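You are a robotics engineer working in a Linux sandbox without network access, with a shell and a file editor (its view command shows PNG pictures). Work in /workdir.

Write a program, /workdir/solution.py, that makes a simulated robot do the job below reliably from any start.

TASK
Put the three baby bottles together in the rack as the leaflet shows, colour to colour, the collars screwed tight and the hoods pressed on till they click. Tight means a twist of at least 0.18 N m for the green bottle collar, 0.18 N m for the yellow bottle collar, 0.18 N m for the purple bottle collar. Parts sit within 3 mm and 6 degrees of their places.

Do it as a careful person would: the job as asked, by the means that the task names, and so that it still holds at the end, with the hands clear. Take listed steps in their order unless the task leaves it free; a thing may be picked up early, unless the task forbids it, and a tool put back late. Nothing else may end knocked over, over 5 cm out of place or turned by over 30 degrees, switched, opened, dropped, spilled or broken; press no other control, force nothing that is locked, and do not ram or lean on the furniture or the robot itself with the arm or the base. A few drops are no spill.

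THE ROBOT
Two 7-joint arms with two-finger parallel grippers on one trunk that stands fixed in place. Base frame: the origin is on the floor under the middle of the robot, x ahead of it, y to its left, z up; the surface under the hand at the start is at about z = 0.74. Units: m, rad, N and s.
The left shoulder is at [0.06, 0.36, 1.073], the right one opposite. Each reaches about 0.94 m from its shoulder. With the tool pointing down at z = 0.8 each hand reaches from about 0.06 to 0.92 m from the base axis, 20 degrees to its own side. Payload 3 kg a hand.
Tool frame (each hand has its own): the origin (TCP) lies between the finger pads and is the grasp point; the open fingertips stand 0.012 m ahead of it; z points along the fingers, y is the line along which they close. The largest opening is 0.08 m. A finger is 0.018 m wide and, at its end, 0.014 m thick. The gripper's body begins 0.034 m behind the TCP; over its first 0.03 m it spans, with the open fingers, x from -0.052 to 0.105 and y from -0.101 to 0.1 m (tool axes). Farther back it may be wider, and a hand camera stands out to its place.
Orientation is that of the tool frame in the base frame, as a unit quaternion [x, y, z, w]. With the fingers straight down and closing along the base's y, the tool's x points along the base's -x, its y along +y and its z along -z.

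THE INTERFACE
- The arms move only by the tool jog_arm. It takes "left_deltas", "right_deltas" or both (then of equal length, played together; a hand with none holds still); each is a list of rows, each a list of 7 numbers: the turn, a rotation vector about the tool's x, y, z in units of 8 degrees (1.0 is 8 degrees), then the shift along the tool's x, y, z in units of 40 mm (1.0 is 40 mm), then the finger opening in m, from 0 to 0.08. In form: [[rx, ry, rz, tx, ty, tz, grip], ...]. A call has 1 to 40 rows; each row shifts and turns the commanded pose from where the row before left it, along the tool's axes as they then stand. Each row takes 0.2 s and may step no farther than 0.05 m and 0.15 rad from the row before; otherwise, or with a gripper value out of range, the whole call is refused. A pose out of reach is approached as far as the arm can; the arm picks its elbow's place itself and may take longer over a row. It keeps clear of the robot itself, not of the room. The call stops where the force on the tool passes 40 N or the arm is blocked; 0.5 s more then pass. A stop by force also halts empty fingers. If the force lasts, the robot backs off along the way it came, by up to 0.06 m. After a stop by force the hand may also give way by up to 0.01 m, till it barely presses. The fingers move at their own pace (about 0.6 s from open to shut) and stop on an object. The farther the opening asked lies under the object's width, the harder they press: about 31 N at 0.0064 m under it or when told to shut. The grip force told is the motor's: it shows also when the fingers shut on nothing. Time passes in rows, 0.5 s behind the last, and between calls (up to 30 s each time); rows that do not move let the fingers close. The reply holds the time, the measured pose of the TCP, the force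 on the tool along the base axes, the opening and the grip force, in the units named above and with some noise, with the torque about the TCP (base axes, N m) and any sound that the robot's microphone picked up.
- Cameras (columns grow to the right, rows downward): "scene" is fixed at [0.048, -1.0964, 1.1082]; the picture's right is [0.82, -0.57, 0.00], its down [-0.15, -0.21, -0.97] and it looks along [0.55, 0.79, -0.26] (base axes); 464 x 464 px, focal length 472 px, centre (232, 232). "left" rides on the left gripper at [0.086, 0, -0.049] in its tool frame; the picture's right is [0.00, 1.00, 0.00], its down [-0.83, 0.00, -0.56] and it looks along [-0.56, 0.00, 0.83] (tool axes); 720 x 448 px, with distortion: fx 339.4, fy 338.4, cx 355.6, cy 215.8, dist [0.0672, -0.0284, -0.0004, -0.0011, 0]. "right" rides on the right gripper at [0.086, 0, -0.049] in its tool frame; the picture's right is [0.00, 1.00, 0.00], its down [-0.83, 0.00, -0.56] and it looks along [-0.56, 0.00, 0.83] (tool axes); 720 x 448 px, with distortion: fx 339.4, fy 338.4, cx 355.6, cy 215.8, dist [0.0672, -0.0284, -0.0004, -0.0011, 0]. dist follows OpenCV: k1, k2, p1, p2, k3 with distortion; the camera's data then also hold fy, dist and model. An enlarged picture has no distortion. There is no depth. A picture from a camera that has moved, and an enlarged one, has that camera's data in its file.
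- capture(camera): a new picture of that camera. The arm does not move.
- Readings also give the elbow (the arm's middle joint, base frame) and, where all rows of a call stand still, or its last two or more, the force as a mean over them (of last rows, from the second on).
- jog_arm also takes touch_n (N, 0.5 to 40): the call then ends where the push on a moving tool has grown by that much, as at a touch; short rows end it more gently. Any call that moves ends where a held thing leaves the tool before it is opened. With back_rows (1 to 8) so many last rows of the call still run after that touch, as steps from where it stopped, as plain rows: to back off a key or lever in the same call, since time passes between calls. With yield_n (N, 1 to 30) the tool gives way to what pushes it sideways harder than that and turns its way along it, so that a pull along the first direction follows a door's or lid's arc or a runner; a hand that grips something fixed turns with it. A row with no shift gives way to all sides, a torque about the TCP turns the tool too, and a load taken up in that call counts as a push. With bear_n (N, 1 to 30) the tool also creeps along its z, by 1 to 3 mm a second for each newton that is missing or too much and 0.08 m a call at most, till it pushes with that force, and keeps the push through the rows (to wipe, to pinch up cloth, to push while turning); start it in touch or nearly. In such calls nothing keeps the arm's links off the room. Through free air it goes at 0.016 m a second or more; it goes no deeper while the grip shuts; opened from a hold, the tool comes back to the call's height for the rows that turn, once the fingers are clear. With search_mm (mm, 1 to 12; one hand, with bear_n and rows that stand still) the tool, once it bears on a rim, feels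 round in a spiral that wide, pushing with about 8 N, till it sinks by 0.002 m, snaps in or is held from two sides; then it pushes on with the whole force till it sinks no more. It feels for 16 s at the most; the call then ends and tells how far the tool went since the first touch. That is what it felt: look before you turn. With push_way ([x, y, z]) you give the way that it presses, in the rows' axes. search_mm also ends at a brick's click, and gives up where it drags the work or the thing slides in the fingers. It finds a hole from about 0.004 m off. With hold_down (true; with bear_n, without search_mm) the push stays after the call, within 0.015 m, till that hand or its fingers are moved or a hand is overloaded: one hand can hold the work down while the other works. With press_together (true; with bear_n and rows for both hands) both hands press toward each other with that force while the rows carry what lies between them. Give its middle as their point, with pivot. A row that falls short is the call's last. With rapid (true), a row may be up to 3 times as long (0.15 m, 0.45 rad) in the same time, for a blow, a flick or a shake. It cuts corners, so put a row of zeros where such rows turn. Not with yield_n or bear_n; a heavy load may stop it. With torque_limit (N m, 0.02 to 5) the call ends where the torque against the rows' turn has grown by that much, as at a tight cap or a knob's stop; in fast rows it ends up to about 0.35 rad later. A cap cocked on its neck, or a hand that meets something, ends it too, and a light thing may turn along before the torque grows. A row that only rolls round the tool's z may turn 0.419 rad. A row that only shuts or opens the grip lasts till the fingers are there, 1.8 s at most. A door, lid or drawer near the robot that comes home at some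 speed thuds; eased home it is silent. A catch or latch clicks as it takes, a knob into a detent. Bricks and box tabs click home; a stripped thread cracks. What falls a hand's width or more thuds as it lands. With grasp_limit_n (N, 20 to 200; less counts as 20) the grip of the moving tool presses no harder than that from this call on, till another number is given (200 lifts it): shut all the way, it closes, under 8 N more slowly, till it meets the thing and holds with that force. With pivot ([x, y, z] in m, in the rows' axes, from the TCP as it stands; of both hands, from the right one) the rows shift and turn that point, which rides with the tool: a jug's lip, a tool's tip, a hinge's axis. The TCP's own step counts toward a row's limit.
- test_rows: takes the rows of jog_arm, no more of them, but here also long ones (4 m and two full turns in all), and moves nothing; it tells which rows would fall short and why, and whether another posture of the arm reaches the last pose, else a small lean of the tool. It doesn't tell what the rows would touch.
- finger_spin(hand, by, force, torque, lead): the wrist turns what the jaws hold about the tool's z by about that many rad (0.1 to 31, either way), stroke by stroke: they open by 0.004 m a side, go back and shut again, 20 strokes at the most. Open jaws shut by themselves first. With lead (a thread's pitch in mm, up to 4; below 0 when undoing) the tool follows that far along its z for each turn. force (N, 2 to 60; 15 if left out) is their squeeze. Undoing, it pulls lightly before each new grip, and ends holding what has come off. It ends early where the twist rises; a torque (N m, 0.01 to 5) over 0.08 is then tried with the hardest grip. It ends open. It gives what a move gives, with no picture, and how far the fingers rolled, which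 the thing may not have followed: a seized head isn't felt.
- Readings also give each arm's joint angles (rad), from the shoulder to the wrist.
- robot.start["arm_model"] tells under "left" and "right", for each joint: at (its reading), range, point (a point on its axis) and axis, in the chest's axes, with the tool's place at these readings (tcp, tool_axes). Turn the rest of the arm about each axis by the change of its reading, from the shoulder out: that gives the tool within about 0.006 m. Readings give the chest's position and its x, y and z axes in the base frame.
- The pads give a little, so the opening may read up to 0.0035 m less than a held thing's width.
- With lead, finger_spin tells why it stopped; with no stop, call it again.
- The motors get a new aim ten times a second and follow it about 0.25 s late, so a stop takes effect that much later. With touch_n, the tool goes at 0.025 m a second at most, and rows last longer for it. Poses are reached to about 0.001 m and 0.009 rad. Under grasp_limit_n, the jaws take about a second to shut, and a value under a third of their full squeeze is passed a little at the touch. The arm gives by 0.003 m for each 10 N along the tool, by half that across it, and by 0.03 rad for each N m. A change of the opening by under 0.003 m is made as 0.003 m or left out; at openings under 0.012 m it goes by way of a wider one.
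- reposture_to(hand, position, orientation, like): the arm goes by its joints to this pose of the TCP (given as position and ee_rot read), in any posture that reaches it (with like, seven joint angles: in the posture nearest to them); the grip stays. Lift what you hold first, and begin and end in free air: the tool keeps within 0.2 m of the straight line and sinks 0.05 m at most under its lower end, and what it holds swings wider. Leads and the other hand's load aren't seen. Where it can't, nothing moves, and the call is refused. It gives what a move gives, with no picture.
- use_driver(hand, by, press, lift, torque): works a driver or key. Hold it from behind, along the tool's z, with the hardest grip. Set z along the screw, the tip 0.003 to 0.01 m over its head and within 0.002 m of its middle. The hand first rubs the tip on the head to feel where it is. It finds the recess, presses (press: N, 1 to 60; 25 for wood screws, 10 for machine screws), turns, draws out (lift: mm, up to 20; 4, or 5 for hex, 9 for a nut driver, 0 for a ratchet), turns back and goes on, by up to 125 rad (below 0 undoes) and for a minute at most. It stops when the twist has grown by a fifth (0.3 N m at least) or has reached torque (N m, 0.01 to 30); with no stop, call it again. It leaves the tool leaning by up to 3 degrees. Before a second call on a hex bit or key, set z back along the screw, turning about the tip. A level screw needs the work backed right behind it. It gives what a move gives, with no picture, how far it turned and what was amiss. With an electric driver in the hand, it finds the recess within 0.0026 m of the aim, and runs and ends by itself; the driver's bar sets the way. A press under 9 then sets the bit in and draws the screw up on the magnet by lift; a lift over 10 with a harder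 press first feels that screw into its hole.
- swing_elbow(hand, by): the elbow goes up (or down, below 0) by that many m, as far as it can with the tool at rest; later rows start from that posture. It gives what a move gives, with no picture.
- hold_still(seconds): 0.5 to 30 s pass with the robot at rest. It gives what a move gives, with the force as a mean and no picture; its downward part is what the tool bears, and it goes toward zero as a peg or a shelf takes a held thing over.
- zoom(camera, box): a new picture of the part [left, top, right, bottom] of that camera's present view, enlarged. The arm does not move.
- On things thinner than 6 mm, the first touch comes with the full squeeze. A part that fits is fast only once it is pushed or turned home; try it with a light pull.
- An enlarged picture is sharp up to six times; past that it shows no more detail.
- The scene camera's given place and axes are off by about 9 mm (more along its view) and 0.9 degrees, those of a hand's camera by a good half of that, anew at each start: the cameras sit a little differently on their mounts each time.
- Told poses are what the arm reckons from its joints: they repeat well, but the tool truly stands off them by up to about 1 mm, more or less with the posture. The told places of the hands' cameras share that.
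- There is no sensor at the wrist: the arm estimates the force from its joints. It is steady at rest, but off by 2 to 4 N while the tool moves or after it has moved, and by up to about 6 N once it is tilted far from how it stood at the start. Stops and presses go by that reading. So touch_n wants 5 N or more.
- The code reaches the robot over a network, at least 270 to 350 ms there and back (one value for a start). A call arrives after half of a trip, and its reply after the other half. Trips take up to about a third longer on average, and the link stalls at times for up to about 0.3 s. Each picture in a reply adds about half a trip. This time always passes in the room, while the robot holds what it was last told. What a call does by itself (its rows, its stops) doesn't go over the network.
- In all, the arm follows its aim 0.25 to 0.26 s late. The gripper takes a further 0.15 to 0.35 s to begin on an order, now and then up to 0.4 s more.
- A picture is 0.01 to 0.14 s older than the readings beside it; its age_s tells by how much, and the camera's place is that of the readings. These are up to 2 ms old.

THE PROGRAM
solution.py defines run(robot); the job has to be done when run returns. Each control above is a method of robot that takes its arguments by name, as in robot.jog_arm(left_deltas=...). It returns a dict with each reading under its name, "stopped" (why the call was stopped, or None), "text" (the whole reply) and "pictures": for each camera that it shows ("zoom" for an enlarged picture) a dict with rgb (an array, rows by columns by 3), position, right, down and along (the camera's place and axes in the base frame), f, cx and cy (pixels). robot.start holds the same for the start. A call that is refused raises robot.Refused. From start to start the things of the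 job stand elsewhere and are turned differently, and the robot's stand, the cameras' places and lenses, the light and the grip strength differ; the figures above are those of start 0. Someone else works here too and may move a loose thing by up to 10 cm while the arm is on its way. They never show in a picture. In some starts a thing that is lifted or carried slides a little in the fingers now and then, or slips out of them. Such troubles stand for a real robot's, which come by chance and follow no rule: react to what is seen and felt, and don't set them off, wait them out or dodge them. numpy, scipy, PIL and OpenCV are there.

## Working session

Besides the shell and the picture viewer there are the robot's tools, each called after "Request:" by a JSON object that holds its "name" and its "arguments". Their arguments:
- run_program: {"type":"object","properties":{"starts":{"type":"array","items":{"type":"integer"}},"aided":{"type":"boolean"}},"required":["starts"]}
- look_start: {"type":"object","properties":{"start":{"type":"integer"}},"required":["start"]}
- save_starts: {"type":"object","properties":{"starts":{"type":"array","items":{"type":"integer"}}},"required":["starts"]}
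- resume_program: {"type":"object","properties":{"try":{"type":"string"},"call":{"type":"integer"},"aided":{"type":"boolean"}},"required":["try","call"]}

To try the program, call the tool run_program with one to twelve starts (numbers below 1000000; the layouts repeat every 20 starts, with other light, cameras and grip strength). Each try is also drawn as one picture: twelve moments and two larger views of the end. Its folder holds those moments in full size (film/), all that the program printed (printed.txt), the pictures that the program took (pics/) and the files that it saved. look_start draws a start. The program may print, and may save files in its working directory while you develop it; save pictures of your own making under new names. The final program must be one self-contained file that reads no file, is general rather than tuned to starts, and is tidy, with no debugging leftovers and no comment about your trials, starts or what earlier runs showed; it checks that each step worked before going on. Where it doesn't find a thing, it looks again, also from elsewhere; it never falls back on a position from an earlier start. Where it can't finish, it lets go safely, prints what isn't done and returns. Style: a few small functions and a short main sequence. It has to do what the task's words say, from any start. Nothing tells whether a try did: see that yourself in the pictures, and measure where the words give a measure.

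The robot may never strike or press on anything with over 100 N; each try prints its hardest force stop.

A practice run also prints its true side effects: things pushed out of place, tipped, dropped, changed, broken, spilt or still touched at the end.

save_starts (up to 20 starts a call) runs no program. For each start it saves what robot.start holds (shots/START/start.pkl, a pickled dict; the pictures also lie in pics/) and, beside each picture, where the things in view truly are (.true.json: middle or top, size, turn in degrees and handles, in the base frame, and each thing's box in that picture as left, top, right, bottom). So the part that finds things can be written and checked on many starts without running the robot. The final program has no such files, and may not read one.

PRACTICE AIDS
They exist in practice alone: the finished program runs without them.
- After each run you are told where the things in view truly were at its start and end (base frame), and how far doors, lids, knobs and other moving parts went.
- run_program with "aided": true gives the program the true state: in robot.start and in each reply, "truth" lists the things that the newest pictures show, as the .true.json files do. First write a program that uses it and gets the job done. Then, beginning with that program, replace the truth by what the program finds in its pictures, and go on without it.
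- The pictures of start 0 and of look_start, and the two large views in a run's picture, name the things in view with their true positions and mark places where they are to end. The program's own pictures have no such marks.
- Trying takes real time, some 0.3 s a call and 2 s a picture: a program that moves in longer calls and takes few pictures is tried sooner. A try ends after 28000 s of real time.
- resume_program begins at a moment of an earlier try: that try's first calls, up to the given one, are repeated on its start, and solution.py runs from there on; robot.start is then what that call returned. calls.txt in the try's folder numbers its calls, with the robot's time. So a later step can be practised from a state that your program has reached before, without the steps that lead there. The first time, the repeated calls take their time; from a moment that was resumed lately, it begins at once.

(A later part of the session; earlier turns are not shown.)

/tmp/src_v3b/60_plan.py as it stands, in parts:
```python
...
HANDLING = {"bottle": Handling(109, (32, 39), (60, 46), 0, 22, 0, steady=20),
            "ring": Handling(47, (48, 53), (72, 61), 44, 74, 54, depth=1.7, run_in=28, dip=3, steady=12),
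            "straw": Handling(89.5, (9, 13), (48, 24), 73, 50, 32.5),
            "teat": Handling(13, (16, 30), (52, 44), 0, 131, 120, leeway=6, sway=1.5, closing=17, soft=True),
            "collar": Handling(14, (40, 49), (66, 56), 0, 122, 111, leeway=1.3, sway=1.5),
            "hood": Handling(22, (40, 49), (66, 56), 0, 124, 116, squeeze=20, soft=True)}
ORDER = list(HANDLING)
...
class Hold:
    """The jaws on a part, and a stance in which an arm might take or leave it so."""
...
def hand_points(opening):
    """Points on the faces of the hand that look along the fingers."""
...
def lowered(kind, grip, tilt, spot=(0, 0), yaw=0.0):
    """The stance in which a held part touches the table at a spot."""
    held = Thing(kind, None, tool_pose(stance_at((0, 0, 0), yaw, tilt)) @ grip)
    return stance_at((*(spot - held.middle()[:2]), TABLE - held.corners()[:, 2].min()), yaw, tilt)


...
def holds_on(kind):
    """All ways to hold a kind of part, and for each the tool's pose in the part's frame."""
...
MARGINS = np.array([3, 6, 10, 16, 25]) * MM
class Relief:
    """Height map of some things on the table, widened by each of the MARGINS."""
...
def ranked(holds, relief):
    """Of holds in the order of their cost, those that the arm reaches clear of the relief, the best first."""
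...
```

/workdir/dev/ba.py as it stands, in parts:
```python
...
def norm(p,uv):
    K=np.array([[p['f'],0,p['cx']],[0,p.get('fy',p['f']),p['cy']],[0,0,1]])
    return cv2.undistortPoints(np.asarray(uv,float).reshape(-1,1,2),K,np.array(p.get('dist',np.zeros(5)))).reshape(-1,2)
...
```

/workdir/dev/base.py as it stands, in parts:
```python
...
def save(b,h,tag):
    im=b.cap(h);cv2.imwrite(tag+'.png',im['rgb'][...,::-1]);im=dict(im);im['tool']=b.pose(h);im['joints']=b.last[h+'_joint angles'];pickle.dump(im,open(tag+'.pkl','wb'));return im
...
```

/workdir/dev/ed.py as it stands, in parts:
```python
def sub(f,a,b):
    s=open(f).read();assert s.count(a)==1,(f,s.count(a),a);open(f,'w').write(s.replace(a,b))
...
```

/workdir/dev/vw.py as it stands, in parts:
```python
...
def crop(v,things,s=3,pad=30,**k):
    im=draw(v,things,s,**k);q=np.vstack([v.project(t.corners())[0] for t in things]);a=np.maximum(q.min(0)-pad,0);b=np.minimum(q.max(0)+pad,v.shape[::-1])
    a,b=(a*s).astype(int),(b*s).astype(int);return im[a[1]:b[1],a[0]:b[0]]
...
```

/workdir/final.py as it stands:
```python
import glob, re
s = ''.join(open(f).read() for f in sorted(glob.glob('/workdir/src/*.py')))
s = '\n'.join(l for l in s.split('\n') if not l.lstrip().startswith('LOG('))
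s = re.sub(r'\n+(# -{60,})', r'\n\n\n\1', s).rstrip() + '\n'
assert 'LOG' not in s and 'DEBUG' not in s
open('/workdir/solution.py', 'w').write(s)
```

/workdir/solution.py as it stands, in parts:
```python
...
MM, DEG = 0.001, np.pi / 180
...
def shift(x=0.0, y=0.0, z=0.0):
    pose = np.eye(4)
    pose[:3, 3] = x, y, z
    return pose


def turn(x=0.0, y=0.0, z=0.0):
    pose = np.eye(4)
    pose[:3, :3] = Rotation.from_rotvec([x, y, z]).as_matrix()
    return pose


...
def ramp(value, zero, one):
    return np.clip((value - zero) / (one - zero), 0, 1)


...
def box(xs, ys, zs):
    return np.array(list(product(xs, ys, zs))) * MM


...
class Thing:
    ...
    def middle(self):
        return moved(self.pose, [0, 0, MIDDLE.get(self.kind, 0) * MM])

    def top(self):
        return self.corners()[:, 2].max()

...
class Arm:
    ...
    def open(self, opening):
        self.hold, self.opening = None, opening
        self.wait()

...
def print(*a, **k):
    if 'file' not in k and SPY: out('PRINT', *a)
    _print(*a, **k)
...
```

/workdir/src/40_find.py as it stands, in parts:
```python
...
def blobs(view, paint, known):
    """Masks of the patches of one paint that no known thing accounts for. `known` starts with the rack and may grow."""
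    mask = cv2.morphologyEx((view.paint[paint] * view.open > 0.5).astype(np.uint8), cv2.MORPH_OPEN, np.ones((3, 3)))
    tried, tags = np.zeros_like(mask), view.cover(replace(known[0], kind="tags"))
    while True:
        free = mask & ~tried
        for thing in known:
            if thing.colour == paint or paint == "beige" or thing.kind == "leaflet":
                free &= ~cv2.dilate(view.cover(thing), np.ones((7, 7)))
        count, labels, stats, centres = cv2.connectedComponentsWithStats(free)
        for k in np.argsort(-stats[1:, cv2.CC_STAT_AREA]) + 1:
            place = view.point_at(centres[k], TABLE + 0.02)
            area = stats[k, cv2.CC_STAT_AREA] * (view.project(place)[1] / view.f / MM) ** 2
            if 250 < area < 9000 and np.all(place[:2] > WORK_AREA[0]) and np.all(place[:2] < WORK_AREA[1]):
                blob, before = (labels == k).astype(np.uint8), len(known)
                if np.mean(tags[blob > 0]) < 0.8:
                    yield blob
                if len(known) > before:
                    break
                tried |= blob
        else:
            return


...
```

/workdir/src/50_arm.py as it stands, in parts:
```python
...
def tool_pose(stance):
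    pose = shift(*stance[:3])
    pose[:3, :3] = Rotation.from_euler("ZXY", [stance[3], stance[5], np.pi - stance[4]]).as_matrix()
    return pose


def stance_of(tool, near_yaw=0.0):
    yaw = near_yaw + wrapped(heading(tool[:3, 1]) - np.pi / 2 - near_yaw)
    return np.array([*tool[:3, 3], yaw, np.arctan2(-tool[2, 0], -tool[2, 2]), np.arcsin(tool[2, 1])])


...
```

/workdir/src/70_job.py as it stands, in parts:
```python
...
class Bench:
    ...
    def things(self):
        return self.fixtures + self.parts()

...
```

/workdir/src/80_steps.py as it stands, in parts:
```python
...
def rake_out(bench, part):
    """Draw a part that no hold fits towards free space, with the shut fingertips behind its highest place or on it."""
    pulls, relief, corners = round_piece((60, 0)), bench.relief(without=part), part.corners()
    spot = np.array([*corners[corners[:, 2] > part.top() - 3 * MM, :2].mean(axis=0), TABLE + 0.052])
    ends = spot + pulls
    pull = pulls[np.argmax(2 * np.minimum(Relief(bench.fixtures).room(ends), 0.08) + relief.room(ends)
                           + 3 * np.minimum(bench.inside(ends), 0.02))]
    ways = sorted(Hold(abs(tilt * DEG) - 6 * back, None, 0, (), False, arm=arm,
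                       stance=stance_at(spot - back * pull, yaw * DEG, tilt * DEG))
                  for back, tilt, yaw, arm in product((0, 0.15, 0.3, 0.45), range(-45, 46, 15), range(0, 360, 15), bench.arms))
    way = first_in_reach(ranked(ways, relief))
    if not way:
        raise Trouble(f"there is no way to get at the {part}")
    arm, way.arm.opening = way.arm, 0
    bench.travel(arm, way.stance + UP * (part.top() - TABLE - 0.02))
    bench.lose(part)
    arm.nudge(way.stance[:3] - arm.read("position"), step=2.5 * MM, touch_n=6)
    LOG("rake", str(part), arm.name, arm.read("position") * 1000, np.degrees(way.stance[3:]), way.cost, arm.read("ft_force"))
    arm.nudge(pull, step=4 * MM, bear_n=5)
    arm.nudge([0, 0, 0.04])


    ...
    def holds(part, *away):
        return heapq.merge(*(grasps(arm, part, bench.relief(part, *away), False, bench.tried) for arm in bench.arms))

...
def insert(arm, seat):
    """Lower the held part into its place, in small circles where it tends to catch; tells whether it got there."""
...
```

Request:
{"name": "resume_program", "arguments": {"try": "054_start173", "call": 339}}

```text
start 173: the program ran to its end; ended at 724 s after 69 calls; force stops 0; side effects: none; picture: runs/055_start173/film.png
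truly, at the start (base frame, m): green banded baby bottle middle [0.673, 0.321, 0.799], turned 126.0 degrees; green handle ring middle [0.496, 0.146, 0.765], turned 120.0 degrees; vent straw middle [0.434, -0.449, 0.752], turned -149.0 degrees; bottle teat middle [0.402, -0.107, 0.759], turned 138.0 degrees; yellow banded baby bottle middle [0.769, 0.17, 0.799], turned -69.0 degrees; yellow handle ring middle [0.532, 0.412, 0.765], turned -160.0 degrees; vent straw middle [0.771, -0.463, 0.752], turned 120.0 degrees; bottle teat middle [0.357, 0.004, 0.759], turned 52.0 degrees; purple banded baby bottle middle [0.781, 0.34, 0.799], turned 126.0 degrees; purple handle ring middle [0.468, 0.285, 0.765], turned 30.0 degrees; vent straw middle [0.524, -0.541, 0.752], turned 92.0 degrees; bottle teat middle [0.516, -0.294, 0.759], turned 66.0 degrees; green bottle collar middle [0.491, -0.142, 0.75], turned 65.0 degrees; green bottle hood middle [0.443, -0.225, 0.764], turned 37.0 degrees; yellow bottle collar middle [0.441, 0.015, 0.75], turned -22.0 degrees; yellow bottle hood middle [0.53, -0.419, 0.764], turned -91.0 degrees
truly, at the end (base frame, m): green banded baby bottle middle [0.641, 0.076, 0.807], turned 90.0 degrees; green handle ring middle [0.641, 0.075, 0.827], turned 90.0 degrees; vent straw middle [0.64, -0.174, 0.83], turned 70.0 degrees; bottle teat middle [0.639, -0.048, 0.887], turned 157.0 degrees; yellow banded baby bottle middle [0.64, -0.049, 0.807], turned -99.0 degrees; yellow handle ring middle [0.641, -0.049, 0.827], turned -91.0 degrees; vent straw middle [0.64, -0.048, 0.83], turned 94.0 degrees; bottle teat middle [0.64, -0.174, 0.887], turned -1.0 degrees; purple banded baby bottle middle [0.641, -0.174, 0.807], turned 90.0 degrees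; purple handle ring middle [0.641, -0.175, 0.827], turned 90.0 degrees; vent straw middle [0.64, 0.076, 0.83], turned 108.0 degrees; bottle teat middle [0.64, 0.076, 0.887], turned 98.0 degrees; green bottle collar middle [0.491, -0.142, 0.75], turned 65.0 degrees; green bottle hood middle [0.443, -0.225, 0.764], turned 37.0 degrees; yellow bottle collar middle [0.441, 0.015, 0.75], turned -22.0 degrees; yellow bottle hood middle [0.53, -0.419, 0.764], turned -91.0 degrees
```

```bash
cd /workdir && cut -c1-190 runs/055_start173/log.txt
```

```text
[0 0s] [('green', ['bottle', 'ring', 'straw']), ('yellow', ['bottle', 'ring', 'straw']), ('purple', ['bottle', 'ring', 'straw'])] [ 2.3 -0.6 -2.   2.3 -1.8  0.6  1.7]
[1 0s] rise right [ 2.3 -0.6 -2.   2.3 -1.8  0.6  1.7] [ 621.9 -173.7  932.6]
[4 613s] follow beige teat [ 516.8 -293.5  759. ] sup 0.98 seen 0.99 pic 4 
[9 621s] picked beige teat  right [ 517.6 -293.4  756.3] [-30.3   0.1  -0.1] slant 0 open 52 cost 0.4 w 20.4
[11 622s]   test right hand would fall short: row 3, 4 (row 3: joint 1 at its end (1 is at the shoulder); short by 0.044 m and 0.052 rad; another posture of the arm reaches the last pose)
[11 622s] rise right [ 2.2 -0.7 -2.2  2.4 -1.2  0.7  1.5] [ 517.3 -293.6  781. ]
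[15 629s] aim blue straw off [-0.9  0.2  0. ] sup 1.00 seen 0.82 pic 15  | load 
[18 634s] entry [ 0.3 -0.1 -2.6] F [-0.7  1.1  0.1]
[19 642s] depth [-0.2  0.2  1.3] F [-0.9  0.7  3.7]
[24 648s] inspect beige teat off [0.2 0.3 0. ] sup 0.98 seen 0.99 pic 24 
[27 652s] follow beige teat [ 401.9 -106.1  759. ] sup 0.99 seen 0.99 pic 27 
[32 660s] picked beige teat  right [ 402.  -106.5  756.2] [-15.3  -0.1  -0.4] slant 0 open 52 cost 0.5 w 20.1
[36 664s] aim blue straw off [-1.   0.8  0. ] sup 1.00 seen 0.75 pic 36  | load 
[39 668s] entry [ 0.2  0.1 -3.4] F [-2.   0.1 -1. ]
[40 676s] depth [ 0.5 -0.3  1.5] F [-1.1 -0.2  5.9]
[46 683s] inspect beige teat off [0. 1. 0.] sup 0.88 seen 0.99 pic 46 
[49 687s] follow beige teat [357.5   5.  759. ] sup 0.97 seen 0.99 pic 49 
[54 695s] picked beige teat  right [357.    4.8 756.7] [52.2 -0.   0.3] slant 0 open 52 cost 0.7 w 20.7
[58 700s] aim blue straw off [-0.3  1.   0. ] sup 1.00 seen 0.82 pic 58  | load 
[61 704s] entry [ 0.  -0.3 -3.5] F [-1.   1.9 -1.6]
[62 712s] depth [-0.1  0.7  0.6] F [-3.4  0.2  6.9]
[68 719s] inspect beige teat off [-0.2 -0.   0. ] sup 0.93 seen 0.99 pic 68 
[69 724s] end real 159 cpu 2
```

```bash
cd /workdir && python final.py && awk 'length>120 {print NR": "$0}' solution.py
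```

```text
545:         """How awkward a stance is by the arm's stretch and sweep and the wrist's roll and bend; infinite out of reach."""
750:     return np.vstack([box(np.linspace(x0, x1, int((x1 - x0) / cell) + 2), np.linspace(-y, y, int(2 * y / cell) + 2), (z,))
766:     """The tool's tilt at which a held part rests on the table the usual way, and the nearest that the hand has room for."""
790:     usual = Pads((0, 0, handling.pads), handling.depth, handling.openings, handling.widths, 0.2 * (slant != 0), slant == 0)
867:         return next((margin for margin, top in zip(MARGINS[::-1], self.widened[::-1]) if np.all(top[cells] < points[:, 2])), 0)
906:     return ranked((replace(holds[k], cost=costs[k], part=part, arm=arm, stance=stance_of(tools[k])) for k in roomy), relief)
913:         if len(failed) < 15 and all(np.linalg.norm((hold.stance - old) * [10, 10, 10, 1, 1, 1]) > 0.2 for old in failed):
1106:         places += sorted((centre + offset for offset in ((-0.15, 0), (-0.1, -0.45), (0.15, -0.4), (0.15, 0.4), (-0.1, 0.4))),
1190:     """Places among the things on the table, with room around them, that this arm and the fitter reach; the best first."""
1196:     cost += 0.02 * np.linalg.norm(spots - bench.rack.middle()[:2], axis=1) + 0.02 * ramp(inside, 0.04, 0) + (inside < -0.005)
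1206:     return replace(hold.part, askew=False, pose=tool_pose(lowered(hold.part.kind, hold.grip, ideal, spot, yaw)) @ hold.grip)
1254:                   for back, tilt, yaw, arm in product((0, 0.15, 0.3, 0.45), range(-45, 46, 15), range(0, 360, 15), bench.arms))
1295:             later = [other for other in bench.loose if other is not part and ORDER.index(other.kind) >= ORDER.index(part.kind)]
1329:     """Bring a bottle's place up to date by what shows on top of it, or by the rack; tells whether that is as expected."""
1421:         seat, relief = bench.seats[colour], Relief([thing for thing in bench.things() if thing not in stack + [hold.part]])
1533:     """By how much the handles of a bottle are turned off the rack's length, anticlockwise; its collar has to be down."""
1539:     poses = [bench.seats[colour] @ shift(z=HANDLING["ring"].seat * MM) @ turn(z=yaw) for yaw in np.arange(0, 180, 6) * DEG]
```

```bash
cd /workdir && python - <<'E'
import sys; sys.path.insert(0,'dev')
from ed import *
sub('src/50_arm.py',"How awkward a stance is by the arm's stretch and sweep and the wrist's roll and bend; infinite out of reach.","How awkward a stance is for the arm and its wrist; infinite out of reach.")
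f='src/60_plan.py'
sub(f,'''    return np.vstack([box(np.linspace(x0, x1, int((x1 - x0) / cell) + 2), np.linspace(-y, y, int(2 * y / cell) + 2), (z,))
                      for x0''','''    return np.vstack([box(np.linspace(x0, x1, int((x1 - x0) / cell) + 2),
                          np.linspace(-y, y, int(2 * y / cell) + 2), (z,))
                      for x0''')
sub(f,"The tool's tilt at which a held part rests on the table the usual way, and the nearest that the hand has room for.","The tool's tilt at which a held part rests the usual way, and the nearest that the table leaves room for.")
sub(f,'''handling.openings, handling.widths, 0.2 * (slant != 0), slant == 0)''','''handling.openings, handling.widths,
                 cost=0.2 * (slant != 0), fits=slant == 0)''')
sub(f,'''        return next((margin for margin, top in zip(MARGINS[::-1], self.widened[::-1]) if np.all(top[cells] < points[:, 2])), 0)''','''        return next((margin for margin, top in zip(MARGINS[::-1], self.widened[::-1])
                     if np.all(top[cells] < points[:, 2])), 0)''')
sub(f,'''    return ranked((replace(holds[k], cost=costs[k], part=part, arm=arm, stance=stance_of(tools[k])) for k in roomy), relief)''','''    ways = (replace(holds[k], cost=costs[k], part=part, arm=arm, stance=stance_of(tools[k])) for k in roomy)
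    return ranked(ways, relief)''')
sub(f,'''        if len(failed) < 15 and all(np.linalg.norm((hold.stance - old) * [10, 10, 10, 1, 1, 1]) > 0.2 for old in failed):''','''        new = all(np.linalg.norm((hold.stance - old) * [10, 10, 10, 1, 1, 1]) > 0.2 for old in failed)
        if new and len(failed) < 15:''')
sub('src/70_job.py','''        places += sorted((centre + offset for offset in ((-0.15, 0), (-0.1, -0.45), (0.15, -0.4), (0.15, 0.4), (-0.1, 0.4))),
''','''        places += sorted(centre + [(-0.15, 0), (-0.1, -0.45), (0.15, -0.4), (0.15, 0.4), (-0.1, 0.4)],
''')
f='src/80_steps.py'
sub(f,"Places among the things on the table, with room around them, that this arm and the fitter reach; the best first.","Roomy places among the things on the table that this arm and the fitter reach; the best first.")
sub(f,'''bench.rack.middle()[:2], axis=1) + 0.02 * ramp(inside, 0.04, 0) + (inside < -0.005)''','''bench.rack.middle()[:2], axis=1)
    cost += 0.02 * ramp(inside, 0.04, 0) + (inside < -0.005)''')
sub(f,'''    return replace(hold.part, askew=False, pose=tool_pose(lowered(hold.part.kind, hold.grip, ideal, spot, yaw)) @ hold.grip)''','''    tool = tool_pose(lowered(hold.part.kind, hold.grip, ideal, spot, yaw))
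    return replace(hold.part, askew=False, pose=tool @ hold.grip)''')
sub(f,'''    ways = sorted(Hold(abs(tilt * DEG)''','''    choices = product((0, 0.15, 0.3, 0.45), range(-45, 46, 15), range(0, 360, 15), bench.arms)
    ways = sorted(Hold(abs(tilt * DEG)''')
sub(f,'''                  for back, tilt, yaw, arm in product((0, 0.15, 0.3, 0.45), range(-45, 46, 15), range(0, 360, 15), bench.arms))''','''                  for back, tilt, yaw, arm in choices)''')
sub(f,'''            later = [other for other in bench.loose if other is not part and ORDER.index''','''            later = [other for other in bench.loose
                     if other is not part and ORDER.index''')
sub(f,"Bring a bottle's place up to date by what shows on top of it, or by the rack; tells whether that is as expected.","Update a bottle's place by what shows on top of it, or by the rack; tells whether that is as expected.")
sub(f,'''        seat, relief = bench.seats[colour], Relief([thing for thing in bench.things() if thing not in stack + [hold.part]])''','''        seat = bench.seats[colour]
        relief = Relief([thing for thing in bench.things() if thing not in stack + [hold.part]])''')
sub(f,"By how much the handles of a bottle are turned off the rack's length, anticlockwise; its collar has to be down.","How far the handles of a bottle are turned off the rack's length, anticlockwise; its collar must be down.")
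sub(f,'''    poses = [bench.seats[colour] @ shift(z=HANDLING["ring"].seat * MM) @ turn(z=yaw) for yaw in np.arange(0, 180, 6) * DEG]''','''    seated = bench.seats[colour] @ shift(z=HANDLING["ring"].seat * MM)
    poses = [seated @ turn(z=yaw) for yaw in np.arange(0, 180, 6) * DEG]''')
sub('src/40_find.py','        count, labels, stats, centres =','        _, labels, stats, centres =')
E
python final.py && awk 'length>120 {print NR": "$0}' solution.py; python - <<'E'
import numpy as np
c=np.array([.6,-.1]); places=[]
places += sorted(c + [(-0.15, 0), (-0.1, -0.45), (0.15, -0.4)], key=lambda p: np.linalg.norm(p-(places+[c])[0])); print(places)
import importlib.util
s=importlib.util.spec_from_file_location('sol','/workdir/solution.py'); import sys; m=importlib.util.module_from_spec(s); sys.modules['sol']=m; s.loader.exec_module(m)
print([len(m.holds_on(k)[0]) for k in m.ORDER], m.hand_points(0.05).shape)
E
diff <(cat /tmp/src_v3b/*.py | grep -v 'LOG(') solution.py | grep -c '^[<>]'; cp solution.py /tmp/final_a.py; cp -r src /tmp/src_v3c; cat dev/dry.py | head -30
```

```text
[array([ 0.45, -0.1 ]), array([ 0.75, -0.5 ]), array([ 0.5 , -0.55])]
[7392, 788, 36096, 12000, 12000, 12000] (787, 3)
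81
exec(open('/workdir/dev/vw.py').read())
def desc(hold,relief): return f"{np.degrees(hold.stance[3:]).round().astype(int).tolist()}s{np.degrees(upright_tilt(hold.grip)):.0f}{'w%.0f'%(hold.swing/DEG) if hold.swing else ''}o{hold.opening*1000:.0f}c{relief.clearance(hold.stance,hold.opening)*1000:.0f}${hold.cost:.1f}"
def pick(bench,hold):
    bench.tried.append(tool_pose(hold.stance));hold.arm.hold=replace(hold);STEPS.append(f"{hold.arm.name[0]}:{hold.part.kind}{desc(hold,bench.relief(hold.part))}")
def put_down(bench,arm):
    h=arm.hold;w=ways_to_put_down(bench,h)[0];spot=replace(h.part,pose=tool_pose(w.stance)@h.grip).middle()[:2];i,t=put_down_tilts(h.part.kind,h.grip)
    h.part.pose=at_rest(h,spot,w.stance[3]).pose;h.part.askew=False;arm.hold=None;STEPS[-1]+=f"->{spot.round(2).tolist()}t{t/DEG:.0f}/{i/DEG:.0f}"
    if h.cost<1.6 and h.part.kind!='straw': STEPS[-1]=STEPS[-1][:4]+'>'
def put_on(bench,colour):
    arm=bench.fitter;hold=arm.hold;t=hold.part;seat=bench.seats[colour];h=HANDLING[t.kind]
    relief=Relief([o for o in bench.things() if o not in bench.stacks[colour]+[t]])
    o=next(ranked([replace(hold,cost=0,stance=fitting_stance(hold,seat,h.seat,y)) for y in fitting_yaws(bench,hold)],relief),None)
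    if not o: raise Trouble('no fit '+str(t))
    if hold.cost<(1.6+.5*(t.kind=='straw')) and o.cost<1.3: STEPS.pop()
    else: STEPS[-1]+=f"=>{desc(o,relief)}"
    t.pose=tool_pose(o.stance)@hold.grip;arm.hold=None;bench.loose.remove(t);bench.stacks[colour].append(t);bench.tried.clear()
screw_tight=align_handles=lambda *a:None
def free_hands(b):
    for a in b.arms: a.hold and put_down(b,a)
Bench.park=lambda *a,**k:None
def dry(b):
    global STEPS;STEPS=[];t0=time.time();assemble(b)
    print(' '.join(STEPS),[b.progress(c) for c in COLOURS],'%.0fs'%(time.time()-t0))
def first_bench(run):
    M=metas(run);return getbench(run,min(n for n in M if M[n]['seats']))
if sys.argv[0].endswith('dry.py'):
    for run in sys.argv[1:]: print(run,end=' ');dry(first_bench(run))
```

Request:
{"name": "run_program", "arguments": {"starts": [182,184,186,187,188,190,194,195,197,199]}}

```text
start 182: the program ran to its end; ended at 1628 s after 1010 calls; force stops 2, the hardest at 41 N; side effects: none; picture: runs/056_start182/film.png
truly, at the start (base frame, m): green banded baby bottle middle [0.698, 0.218, 0.799], turned 15.0 degrees; green handle ring middle [0.619, 0.139, 0.765], turned 2.0 degrees; vent straw middle [0.585, -0.271, 0.752], turned 180.0 degrees; bottle teat middle [0.521, -0.26, 0.759], turned -152.0 degrees; yellow banded baby bottle middle [0.435, 0.209, 0.799], turned 171.0 degrees; yellow handle ring middle [0.79, 0.321, 0.765], turned 101.0 degrees; vent straw middle [0.624, -0.392, 0.752], turned 174.0 degrees; bottle teat middle [0.441, -0.365, 0.759], turned -49.0 degrees; purple banded baby bottle middle [0.697, 0.308, 0.799], turned 17.0 degrees; purple handle ring middle [0.55, 0.219, 0.765], turned 8.0 degrees; vent straw middle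 [0.823, -0.413, 0.752], turned 153.0 degrees; bottle teat middle [0.536, -0.357, 0.759], turned -127.0 degrees; green bottle collar middle [0.593, -0.033, 0.75], turned 9.0 degrees; green bottle hood middle [0.634, -0.494, 0.764], turned 108.0 degrees; yellow bottle collar middle [0.586, 0.043, 0.75], turned -16.0 degrees; yellow bottle hood middle [0.632, -0.576, 0.764], turned -79.0 degrees
truly, at the end (base frame, m): green banded baby bottle middle [0.693, 0.027, 0.807], turned 26.0 degrees; green handle ring middle [0.694, 0.028, 0.827], turned 91.0 degrees; vent straw middle [0.693, 0.028, 0.83], turned 69.0 degrees; yellow banded baby bottle middle [0.693, -0.1, 0.807], turned 114.0 degrees; yellow handle ring middle [0.692, -0.1, 0.827], turned -89.0 degrees; vent straw middle [0.691, -0.223, 0.83], turned -132.0 degrees; purple banded baby bottle middle [0.692, -0.224, 0.807], turned 136.0 degrees; purple handle ring middle [0.691, -0.224, 0.827], turned -90.0 degrees; vent straw middle [0.692, -0.1, 0.83], turned 120.0 degrees; green bottle collar middle [0.693, 0.027, 0.862], turned -125.0 degrees; yellow bottle collar middle [0.693, -0.1, 0.862], turned -167.0 degrees; yellow bottle hood middle [0.693, -0.1, 0.888], turned -45.0 degrees; purple bottle collar middle [0.692, -0.224, 0.862], turned -46.0 degrees; purple bottle hood middle [0.692, -0.224, 0.888], turned 117.0 degrees

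start 184: the program ran to its end; ended at 1650 s after 998 calls; force stops 0; side effects: none; picture: runs/056_start184/film.png
truly, at the start (base frame, m): green banded baby bottle middle [0.644, 0.2, 0.799], turned 89.0 degrees; green handle ring middle [0.553, -0.036, 0.765], turned 28.0 degrees; vent straw middle [0.838, -0.487, 0.752], turned 38.0 degrees; bottle teat middle [0.537, 0.09, 0.759], turned 124.0 degrees; yellow banded baby bottle middle [0.668, 0.066, 0.799], turned 0.0 degrees; yellow handle ring middle [0.826, 0.228, 0.765], turned -22.0 degrees; vent straw middle [0.582, -0.698, 0.752], turned 136.0 degrees; bottle teat middle [0.787, -0.009, 0.759], turned -177.0 degrees; purple banded baby bottle middle [0.842, 0.108, 0.799], turned 58.0 degrees; purple handle ring middle [0.535, 0.216, 0.765], turned 57.0 degrees; vent straw middle [0.628, -0.576, 0.752], turned -100.0 degrees; bottle teat middle [0.56, -0.129, 0.759], turned 4.0 degrees; green bottle collar middle [0.514, -0.373, 0.75], turned 150.0 degrees; green bottle hood middle [0.511, -0.52, 0.764], turned 99.0 degrees; yellow bottle collar middle [0.454, -0.29, 0.75], turned 170.0 degrees; yellow bottle hood middle [0.687, -0.676, 0.764], turned 99.0 degrees
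truly, at the end (base frame, m): green banded baby bottle middle [0.693, -0.073, 0.807], turned -94.0 degrees; green handle ring middle [0.693, -0.073, 0.827], turned -89.0 degrees; vent straw middle [0.691, -0.324, 0.83], turned 121.0 degrees; bottle teat middle [0.693, -0.198, 0.887], turned -101.0 degrees; yellow banded baby bottle middle [0.693, -0.198, 0.807], turned 94.0 degrees; yellow handle ring middle [0.693, -0.199, 0.827], turned -89.0 degrees; vent straw middle [0.693, -0.199, 0.83], turned -16.0 degrees; bottle teat middle [0.693, -0.073, 0.887], turned -12.0 degrees; purple banded baby bottle middle [0.692, -0.324, 0.807], turned 56.0 degrees; purple handle ring middle [0.692, -0.324, 0.827], turned 90.0 degrees; vent straw middle [0.693, -0.073, 0.83], turned -63.0 degrees; bottle teat middle [0.691, -0.324, 0.887], turned -27.0 degrees; green bottle collar middle [0.693, -0.073, 0.862], turned 149.0 degrees; green bottle hood middle [0.693, -0.073, 0.888], turned 131.0 degrees; yellow bottle collar middle [0.693, -0.198, 0.862], turned -118.0 degrees; yellow bottle hood middle [0.693, -0.198, 0.888], turned 130.0 degrees

start 186: the program ran to its end; ended at 1612 s after 952 calls; force stops 1, the hardest at 40 N; side effects: none; picture: runs/056_start186/film.png
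truly, at the start (base frame, m): green banded baby bottle middle [0.72, 0.155, 0.799], turned -92.0 degrees; green handle ring middle [0.606, 0.189, 0.765], turned -140.0 degrees; vent straw middle [0.601, -0.637, 0.752], turned -8.0 degrees; bottle teat middle [0.502, -0.002, 0.759], turned 92.0 degrees; yellow banded baby bottle middle [0.797, 0.197, 0.799], turned 96.0 degrees; yellow handle ring middle [0.461, 0.225, 0.765], turned 72.0 degrees; vent straw middle [0.704, -0.586, 0.752], turned 91.0 degrees; bottle teat middle [0.391, -0.405, 0.759], turned -153.0 degrees; purple banded baby bottle middle [0.646, 0.302, 0.799], turned -140.0 degrees; purple handle ring middle [0.539, 0.37, 0.765], turned 95.0 degrees; vent straw middle [0.52, -0.589, 0.752], turned -135.0 degrees; bottle teat middle [0.493, -0.27, 0.759], turned 95.0 degrees; green bottle collar middle [0.436, -0.077, 0.75], turned 42.0 degrees; green bottle hood middle [0.479, -0.428, 0.764], turned 180.0 degrees; yellow bottle collar middle [0.355, -0.066, 0.75], turned 177.0 degrees; yellow bottle hood middle [0.422, -0.208, 0.764], turned 163.0 degrees
truly, at the end (base frame, m): green banded baby bottle middle [0.594, -0.024, 0.807], turned 30.0 degrees; green handle ring middle [0.594, -0.024, 0.827], turned 90.0 degrees; vent straw middle [0.594, -0.023, 0.83], turned -120.0 degrees; bottle teat middle [0.593, -0.274, 0.887], turned -73.0 degrees; yellow banded baby bottle middle [0.595, -0.149, 0.807], turned 40.0 degrees; yellow handle ring middle [0.594, -0.149, 0.827], turned 91.0 degrees; vent straw middle [0.594, -0.15, 0.83], turned 68.0 degrees; purple banded baby bottle middle [0.592, -0.273, 0.807], turned -19.0 degrees; purple handle ring middle [0.592, -0.274, 0.827], turned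 90.0 degrees; vent straw middle [0.593, -0.274, 0.83], turned -54.0 degrees; green bottle collar middle [0.594, -0.024, 0.862], turned 128.0 degrees; green bottle hood middle [0.594, -0.024, 0.888], turned -150.0 degrees; yellow bottle collar middle [0.595, -0.149, 0.862], turned -15.0 degrees; yellow bottle hood middle [0.595, -0.149, 0.888], turned -165.0 degrees; purple bottle collar middle [0.592, -0.273, 0.862], turned -151.0 degrees; purple bottle hood middle [0.592, -0.273, 0.888], turned 152.0 degrees

start 187: the program ran to its end; ended at 1687 s after 1034 calls; force stops 0; side effects: none; picture: runs/056_start187/film.png
truly, at the start (base frame, m): green banded baby bottle middle [0.716, 0.18, 0.799], turned -114.0 degrees; green handle ring middle [0.565, -0.036, 0.765], turned 89.0 degrees; vent straw middle [0.894, -0.583, 0.752], turned -98.0 degrees; bottle teat middle [0.641, -0.261, 0.759], turned 111.0 degrees; yellow banded baby bottle middle [0.855, 0.101, 0.799], turned -22.0 degrees; yellow handle ring middle [0.652, 0.348, 0.765], turned -142.0 degrees; vent straw middle [0.65, -0.502, 0.752], turned 55.0 degrees; bottle teat middle [0.573, 0.075, 0.759], turned -45.0 degrees; purple banded baby bottle middle [0.821, 0.226, 0.799], turned -86.0 degrees; purple handle ring middle [0.6, 0.163, 0.765], turned 21.0 degrees; vent straw middle [0.546, -0.267, 0.752], turned 18.0 degrees; bottle teat middle [0.677, -0.399, 0.759], turned -142.0 degrees; green bottle collar middle [0.478, -0.4, 0.75], turned -84.0 degrees; green bottle hood middle [0.909, -0.485, 0.764], turned 145.0 degrees; yellow bottle collar middle [0.638, -0.16, 0.75], turned 127.0 degrees; yellow bottle hood middle [0.557, -0.382, 0.764], turned 136.0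 degrees
truly, at the end (base frame, m): green banded baby bottle middle [0.743, -0.025, 0.807], turned -134.0 degrees; green handle ring middle [0.744, -0.025, 0.827], turned 89.0 degrees; vent straw middle [0.743, -0.025, 0.83], turned -15.0 degrees; bottle teat middle [0.742, -0.274, 0.887], turned -84.0 degrees; yellow banded baby bottle middle [0.745, -0.148, 0.807], turned 171.0 degrees; yellow handle ring middle [0.744, -0.149, 0.827], turned 90.0 degrees; vent straw middle [0.745, -0.148, 0.83], turned -86.0 degrees; bottle teat middle [0.743, -0.025, 0.887], turned -71.0 degrees; purple banded baby bottle middle [0.742, -0.274, 0.807], turned 92.0 degrees; purple handle ring middle [0.742, -0.274, 0.827], turned -91.0 degrees; vent straw middle [0.743, -0.274, 0.83], turned -84.0 degrees; bottle teat middle [0.745, -0.148, 0.887], turned 19.0 degrees; green bottle collar middle [0.743, -0.025, 0.862], turned 111.0 degrees; green bottle hood middle [0.743, -0.025, 0.888], turned 135.0 degrees; yellow bottle collar middle [0.745, -0.148, 0.862], turned 149.0 degrees; yellow bottle hood middle [0.745, -0.148, 0.888], turned 165.0 degrees
Trouble: the purple hood isn't where it was

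start 188: the program ran to its end; ended at 1622 s after 973 calls; force stops 1, the hardest at 40 N; side effects: none; picture: runs/056_start188/film.png
truly, at the start (base frame, m): green banded baby bottle middle [0.574, 0.15, 0.799], turned 159.0 degrees; green handle ring middle [0.795, 0.126, 0.765], turned -162.0 degrees; vent straw middle [0.749, -0.575, 0.752], turned 69.0 degrees; bottle teat middle [0.535, -0.315, 0.759], turned 77.0 degrees; yellow banded baby bottle middle [0.697, 0.245, 0.799], turned -15.0 degrees; yellow handle ring middle [0.585, 0.295, 0.765], turned -125.0 degrees; vent straw middle [0.47, -0.505, 0.752], turned -155.0 degrees; bottle teat middle [0.532, -0.095, 0.759], turned 159.0 degrees; purple banded baby bottle middle [0.856, 0.269, 0.799], turned -21.0 degrees; purple handle ring middle [0.463, 0.245, 0.765], turned -109.0 degrees; vent straw middle [0.705, -0.666, 0.752], turned -95.0 degrees; bottle teat middle [0.441, -0.031, 0.759], turned 41.0 degrees; green bottle collar middle [0.541, -0.593, 0.75], turned -80.0 degrees; green bottle hood middle [0.613, -0.394, 0.764], turned -118.0 degrees; yellow bottle collar middle [0.531, -0.221, 0.75], turned 117.0 degrees; yellow bottle hood middle [0.834, -0.48, 0.764], turned 118.0 degrees
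truly, at the end (base frame, m): green banded baby bottle middle [0.693, -0.024, 0.807], turned -56.0 degrees; green handle ring middle [0.694, -0.023, 0.827], turned 92.0 degrees; vent straw middle [0.694, -0.275, 0.83], turned -61.0 degrees; yellow banded baby bottle middle [0.695, -0.149, 0.807], turned 169.0 degrees; yellow handle ring middle [0.695, -0.149, 0.827], turned 90.0 degrees; vent straw middle [0.696, -0.149, 0.83], turned -164.0 degrees; bottle teat middle [0.693, -0.023, 0.887], turned -70.0 degrees; purple banded baby bottle middle [0.694, -0.274, 0.807], turned 167.0 degrees; purple handle ring middle [0.693, -0.275, 0.827], turned 91.0 degrees; vent straw middle [0.693, -0.023, 0.83], turned 174.0 degrees; bottle teat middle [0.695, -0.149, 0.887], turned -175.0 degrees; green bottle collar middle [0.693, -0.024, 0.862], turned -47.0 degrees; green bottle hood middle [0.693, -0.024, 0.888], turned -135.0 degrees; yellow bottle collar middle [0.695, -0.149, 0.862], turned 61.0 degrees; yellow bottle hood middle [0.695, -0.149, 0.888], turned 58.0 degrees; purple bottle collar middle [0.694, -0.274, 0.862], turned -144.0 degrees
Trouble: the yellow bottle left the fingers

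start 190: the program ran to its end; ended at 1563 s after 914 calls; force stops 1, the hardest at 40 N; side effects: none; picture: runs/056_start190/film.png
truly, at the start (base frame, m): green banded baby bottle middle [0.681, 0.052, 0.799], turned 117.0 degrees; green handle ring middle [0.479, -0.026, 0.765], turned -103.0 degrees; vent straw middle [0.543, -0.412, 0.752], turned -15.0 degrees; bottle teat middle [0.4, -0.19, 0.759], turned 73.0 degrees; yellow banded baby bottle middle [0.863, 0.129, 0.799], turned 107.0 degrees; yellow handle ring middle [0.72, 0.297, 0.765], turned 116.0 degrees; vent straw middle [0.408, -0.574, 0.752], turned 58.0 degrees; bottle teat middle [0.551, -0.097, 0.759], turned 175.0 degrees; purple banded baby bottle middle [0.607, 0.151, 0.799], turned -65.0 degrees; purple handle ring middle [0.488, 0.102, 0.765], turned 3.0 degrees; vent straw middle [0.446, -0.672, 0.752], turned 96.0 degrees; bottle teat middle [0.552, -0.345, 0.759], turned 91.0 degrees; green bottle collar middle [0.442, -0.262, 0.75], turned 8.0 degrees; green bottle hood middle [0.519, -0.518, 0.764], turned -1.0 degrees; yellow bottle collar middle [0.453, -0.124, 0.75], turned -2.0 degrees; yellow bottle hood middle [0.529, -0.596, 0.764], turned -89.0 degrees
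truly, at the end (base frame, m): green banded baby bottle middle [0.642, -0.073, 0.807], turned -148.0 degrees; green handle ring middle [0.642, -0.073, 0.827], turned 91.0 degrees; vent straw middle [0.642, -0.324, 0.83], turned -113.0 degrees; yellow banded baby bottle middle [0.642, -0.198, 0.807], turned -60.0 degrees; yellow handle ring middle [0.641, -0.198, 0.827], turned 90.0 degrees; vent straw middle [0.642, -0.074, 0.83], turned -78.0 degrees; bottle teat middle [0.642, -0.198, 0.887], turned -17.0 degrees; purple banded baby bottle middle [0.642, -0.323, 0.807], turned 62.0 degrees; purple handle ring middle [0.641, -0.324, 0.827], turned -89.0 degrees; vent straw middle [0.642, -0.197, 0.83], turned -83.0 degrees; bottle teat middle [0.642, -0.324, 0.887], turned -147.0 degrees; green bottle collar middle [0.642, -0.073, 0.862], turned 100.0 degrees; green bottle hood middle [0.642, -0.073, 0.888], turned 90.0 degrees; yellow bottle collar middle [0.642, -0.198, 0.862], turned -50.0 degrees; yellow bottle hood middle [0.642, -0.198, 0.888], turned -58.0 degrees; purple bottle collar middle [0.642, -0.323, 0.862], turned 62.0 degrees

start 194: the program ran to its end; ended at 1671 s after 952 calls; force stops 1, the hardest at 40 N; side effects: none; picture: runs/056_start194/film.png
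truly, at the start (base frame, m): green banded baby bottle middle [0.759, 0.375, 0.799], turned 176.0 degrees; green handle ring middle [0.497, 0.07, 0.765], turned -64.0 degrees; vent straw middle [0.488, -0.223, 0.752], turned 48.0 degrees; bottle teat middle [0.634, 0.092, 0.759], turned -71.0 degrees; yellow banded baby bottle middle [0.56, 0.198, 0.799], turned -154.0 degrees; yellow handle ring middle [0.565, 0.315, 0.765], turned 121.0 degrees; vent straw middle [0.655, -0.589, 0.752], turned -94.0 degrees; bottle teat middle [0.604, -0.327, 0.759], turned 39.0 degrees; purple banded baby bottle middle [0.916, 0.293, 0.799], turned 95.0 degrees; purple handle ring middle [0.738, 0.229, 0.765], turned 160.0 degrees; vent straw middle [0.637, -0.256, 0.752], turned -81.0 degrees; bottle teat middle [0.538, -0.328, 0.759], turned -69.0 degrees; green bottle collar middle [0.594, -0.111, 0.75], turned 47.0 degrees; green bottle hood middle [0.669, -0.489, 0.764], turned -26.0 degrees; yellow bottle collar middle [0.515, -0.059, 0.75], turned -175.0 degrees; yellow bottle hood middle [0.515, -0.503, 0.764], turned -9.0 degrees
truly, at the end (base frame, m): green banded baby bottle middle [0.742, 0.027, 0.807], turned -31.0 degrees; green handle ring middle [0.742, 0.027, 0.827], turned 91.0 degrees; vent straw middle [0.743, 0.027, 0.83], turned -90.0 degrees; bottle teat middle [0.744, -0.099, 0.887], turned 99.0 degrees; yellow banded baby bottle middle [0.744, -0.098, 0.807], turned -15.0 degrees; yellow handle ring middle [0.744, -0.099, 0.827], turned 90.0 degrees; vent straw middle [0.745, -0.099, 0.83], turned 179.0 degrees; bottle teat middle [0.743, 0.027, 0.887], turned -172.0 degrees; purple banded baby bottle middle [0.742, -0.224, 0.807], turned -135.0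 degrees; purple handle ring middle [0.741, -0.225, 0.827], turned 92.0 degrees; vent straw middle [0.742, -0.225, 0.83], turned -88.0 degrees; green bottle collar middle [0.742, 0.027, 0.862], turned 76.0 degrees; green bottle hood middle [0.742, 0.027, 0.888], turned 36.0 degrees; yellow bottle collar middle [0.744, -0.098, 0.862], turned -167.0 degrees; yellow bottle hood middle [0.744, -0.098, 0.888], turned 79.0 degrees; purple bottle collar middle [0.742, -0.224, 0.862], turned 41.0 degrees

start 195: the program ran to its end; ended at 1462 s after 895 calls; force stops 0; side effects: none; picture: runs/056_start195/film.png
truly, at the start (base frame, m): green banded baby bottle middle [0.713, 0.147, 0.799], turned 32.0 degrees; green handle ring middle [0.461, -0.014, 0.765], turned -13.0 degrees; vent straw middle [0.752, -0.662, 0.752], turned -32.0 degrees; bottle teat middle [0.533, -0.11, 0.759], turned -103.0 degrees; yellow banded baby bottle middle [0.673, -0.007, 0.799], turned -127.0 degrees; yellow handle ring middle [0.481, 0.192, 0.765], turned -16.0 degrees; vent straw middle [0.628, -0.659, 0.752], turned 46.0 degrees; bottle teat middle [0.536, -0.22, 0.759], turned -168.0 degrees; purple banded baby bottle middle [0.63, 0.275, 0.799], turned -146.0 degrees; purple handle ring middle [0.521, 0.074, 0.765], turned 12.0 degrees; vent straw middle [0.518, -0.517, 0.752], turned -86.0 degrees; bottle teat middle [0.476, -0.41, 0.759], turned 60.0 degrees; green bottle collar middle [0.481, -0.31, 0.75], turned -62.0 degrees; green bottle hood middle [0.547, -0.619, 0.764], turned 30.0 degrees; yellow bottle collar middle [0.449, -0.141, 0.75], turned -121.0 degrees; yellow bottle hood middle [0.433, -0.653, 0.764], turned -89.0 degrees
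truly, at the end (base frame, m): green banded baby bottle middle [0.642, -0.123, 0.807], turned 162.0 degrees; green handle ring middle [0.642, -0.124, 0.827], turned -90.0 degrees; vent straw middle [0.643, -0.124, 0.83], turned 157.0 degrees; bottle teat middle [0.641, -0.247, 0.887], turned 46.0 degrees; yellow banded baby bottle middle [0.642, -0.248, 0.807], turned -36.0 degrees; yellow handle ring middle [0.642, -0.248, 0.827], turned -89.0 degrees; vent straw middle [0.642, -0.372, 0.83], turned -124.0 degrees; bottle teat middle [0.642, -0.372, 0.887], turned -25.0 degrees; purple banded baby bottle middle [0.642, -0.373, 0.807], turned -150.0 degrees; purple handle ring middle [0.641, -0.373, 0.827], turned 90.0 degrees; vent straw middle [0.642, -0.248, 0.83], turned -33.0 degrees; bottle teat middle [0.643, -0.124, 0.887], turned -165.0 degrees; green bottle collar middle [0.642, -0.123, 0.862], turned 11.0 degrees; green bottle hood middle [0.642, -0.123, 0.888], turned 121.0 degrees; yellow bottle collar middle [0.642, -0.248, 0.862], turned 178.0 degrees; yellow bottle hood middle [0.642, -0.248, 0.888], turned -58.0 degrees

start 197: the program ran to its end; ended at 1612 s after 951 calls; force stops 0; side effects: none; picture: runs/056_start197/film.png
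truly, at the start (base frame, m): green banded baby bottle middle [0.722, 0.079, 0.799], turned -150.0 degrees; green handle ring middle [0.603, 0.0, 0.765], turned 177.0 degrees; vent straw middle [0.704, -0.619, 0.752], turned -178.0 degrees; bottle teat middle [0.49, -0.205, 0.759], turned 50.0 degrees; yellow banded baby bottle middle [0.636, 0.168, 0.799], turned 95.0 degrees; yellow handle ring middle [0.873, 0.096, 0.765], turned -131.0 degrees; vent straw middle [0.862, -0.596, 0.752], turned 140.0 degrees; bottle teat middle [0.611, -0.227, 0.759], turned -53.0 degrees; purple banded baby bottle middle [0.548, 0.239, 0.799], turned -15.0 degrees; purple handle ring middle [0.611, 0.09, 0.765], turned -6.0 degrees; vent straw middle [0.601, -0.637, 0.752], turned -90.0 degrees; bottle teat middle [0.471, -0.409, 0.759], turned 104.0 degrees; green bottle collar middle [0.546, -0.128, 0.75], turned 62.0 degrees; green bottle hood middle [0.535, -0.335, 0.764], turned -20.0 degrees; yellow bottle collar middle [0.776, -0.006, 0.75], turned 18.0 degrees; yellow bottle hood middle [0.665, -0.74, 0.764], turned 105.0 degrees
truly, at the end (base frame, m): green banded baby bottle middle [0.744, -0.125, 0.807], turned 3.0 degrees; green handle ring middle [0.743, -0.125, 0.827], turned 91.0 degrees; vent straw middle [0.744, -0.249, 0.83], turned -42.0 degrees; yellow banded baby bottle middle [0.744, -0.249, 0.807], turned -116.0 degrees; yellow handle ring middle [0.743, -0.25, 0.827], turned 91.0 degrees; vent straw middle [0.744, -0.374, 0.83], turned -21.0 degrees; purple banded baby bottle middle [0.744, -0.375, 0.807], turned 110.0 degrees; purple handle ring middle [0.743, -0.374, 0.827], turned 91.0 degrees; vent straw middle [0.743, -0.124, 0.83], turned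 121.0 degrees; green bottle collar middle [0.744, -0.125, 0.862], turned 7.0 degrees; green bottle hood middle [0.744, -0.125, 0.888], turned 11.0 degrees; yellow bottle collar middle [0.744, -0.249, 0.862], turned 129.0 degrees; yellow bottle hood middle [0.744, -0.249, 0.888], turned 135.0 degrees; purple bottle collar middle [0.744, -0.375, 0.862], turned 119.0 degrees; purple bottle hood middle [0.744, -0.375, 0.888], turned 105.0 degrees
Trouble: the jaws didn't get hold of the blue straw

start 199: the program ran to its end; ended at 1431 s after 876 calls; force stops 0; side effects: none; picture: runs/056_start199/film.png
truly, at the start (base frame, m): green banded baby bottle middle [0.584, 0.101, 0.799], turned -166.0 degrees; green handle ring middle [0.414, 0.084, 0.765], turned -9.0 degrees; vent straw middle [0.663, -0.497, 0.752], turned 100.0 degrees; bottle teat middle [0.332, -0.006, 0.759], turned -25.0 degrees; yellow banded baby bottle middle [0.578, 0.392, 0.799], turned 47.0 degrees; yellow handle ring middle [0.407, 0.248, 0.765], turned -178.0 degrees; vent straw middle [0.326, -0.507, 0.752], turned 77.0 degrees; bottle teat middle [0.617, -0.028, 0.759], turned 172.0 degrees; purple banded baby bottle middle [0.586, 0.241, 0.799], turned 1.0 degrees; purple handle ring middle [0.405, 0.169, 0.765], turned 1.0 degrees; vent straw middle [0.288, -0.467, 0.751], turned 102.0 degrees; bottle teat middle [0.445, -0.323, 0.759], turned -97.0 degrees; green bottle collar middle [0.414, -0.086, 0.75], turned 173.0 degrees; green bottle hood middle [0.363, -0.312, 0.764], turned -99.0 degrees; yellow bottle collar middle [0.307, 0.101, 0.75], turned 85.0 degrees; yellow bottle hood middle [0.449, -0.502, 0.764], turned 55.0 degrees
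truly, at the end (base frame, m): green banded baby bottle middle [0.541, -0.025, 0.807], turned -79.0 degrees; green handle ring middle [0.541, -0.025, 0.827], turned -90.0 degrees; vent straw middle [0.541, -0.025, 0.83], turned 41.0 degrees; yellow banded baby bottle middle [0.541, -0.15, 0.807], turned 31.0 degrees; yellow handle ring middle [0.541, -0.15, 0.827], turned 91.0 degrees; vent straw middle [0.542, -0.273, 0.83], turned -113.0 degrees; purple banded baby bottle middle [0.541, -0.273, 0.807], turned 129.0 degrees; purple handle ring middle [0.541, -0.273, 0.827], turned -89.0 degrees; vent straw middle [0.54, -0.149, 0.83], turned 60.0 degrees; green bottle collar middle [0.541, -0.025, 0.862], turned -160.0 degrees; green bottle hood middle [0.541, -0.025, 0.888], turned -72.0 degrees; yellow bottle collar middle [0.541, -0.15, 0.862], turned -95.0 degrees; yellow bottle hood middle [0.541, -0.15, 0.888], turned 84.0 degrees; purple bottle collar middle [0.541, -0.273, 0.862], turned -78.0 degrees; purple bottle hood middle [0.541, -0.273, 0.888], turned 105.0 degrees; drying stand middle [0.565, -0.46, 0.76], turned -90.0 degrees
```

```bash
cd /workdir && cmp solution.py /tmp/final_a.py && ls runs/056_start182 runs/056_start182/film && cat runs/056_*/printed.txt && python - <<'E'
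from PIL import Image, ImageDraw
import glob
ds=sorted(glob.glob('/workdir/runs/056_*'))
W=Image.new('RGB',(5*380,2*380))
for k,d in enumerate(ds):
    im=Image.open(sorted(glob.glob(d+'/film/11_*'))[0]).convert('RGB'); s=im.size[0]/464
    c=im.crop([int(v*s) for v in (120,105,300,285)]).resize((380,380),Image.LANCZOS)
    ImageDraw.Draw(c).text((5,5),d[-3:],fill='red'); W.paste(c,(k%5*380,k//5*380))
print(im.size); W.save('/tmp/ends056.png')
E
```

```text
runs/056_start182:
calls.txt
film
film.png
pics
printed.txt
solution.py

runs/056_start182/film:
00_0s.png
01_46s.png
02_115s.png
03_168s.png
04_266s.png
05_378s.png
06_579s.png
07_795s.png
08_982s.png
09_1146s.png
10_1411s.png
11_1628s.png
Trouble: the purple hood isn't where it was
Trouble: the yellow bottle left the fingers
Trouble: the jaws didn't get hold of the blue straw
(640, 400)
```

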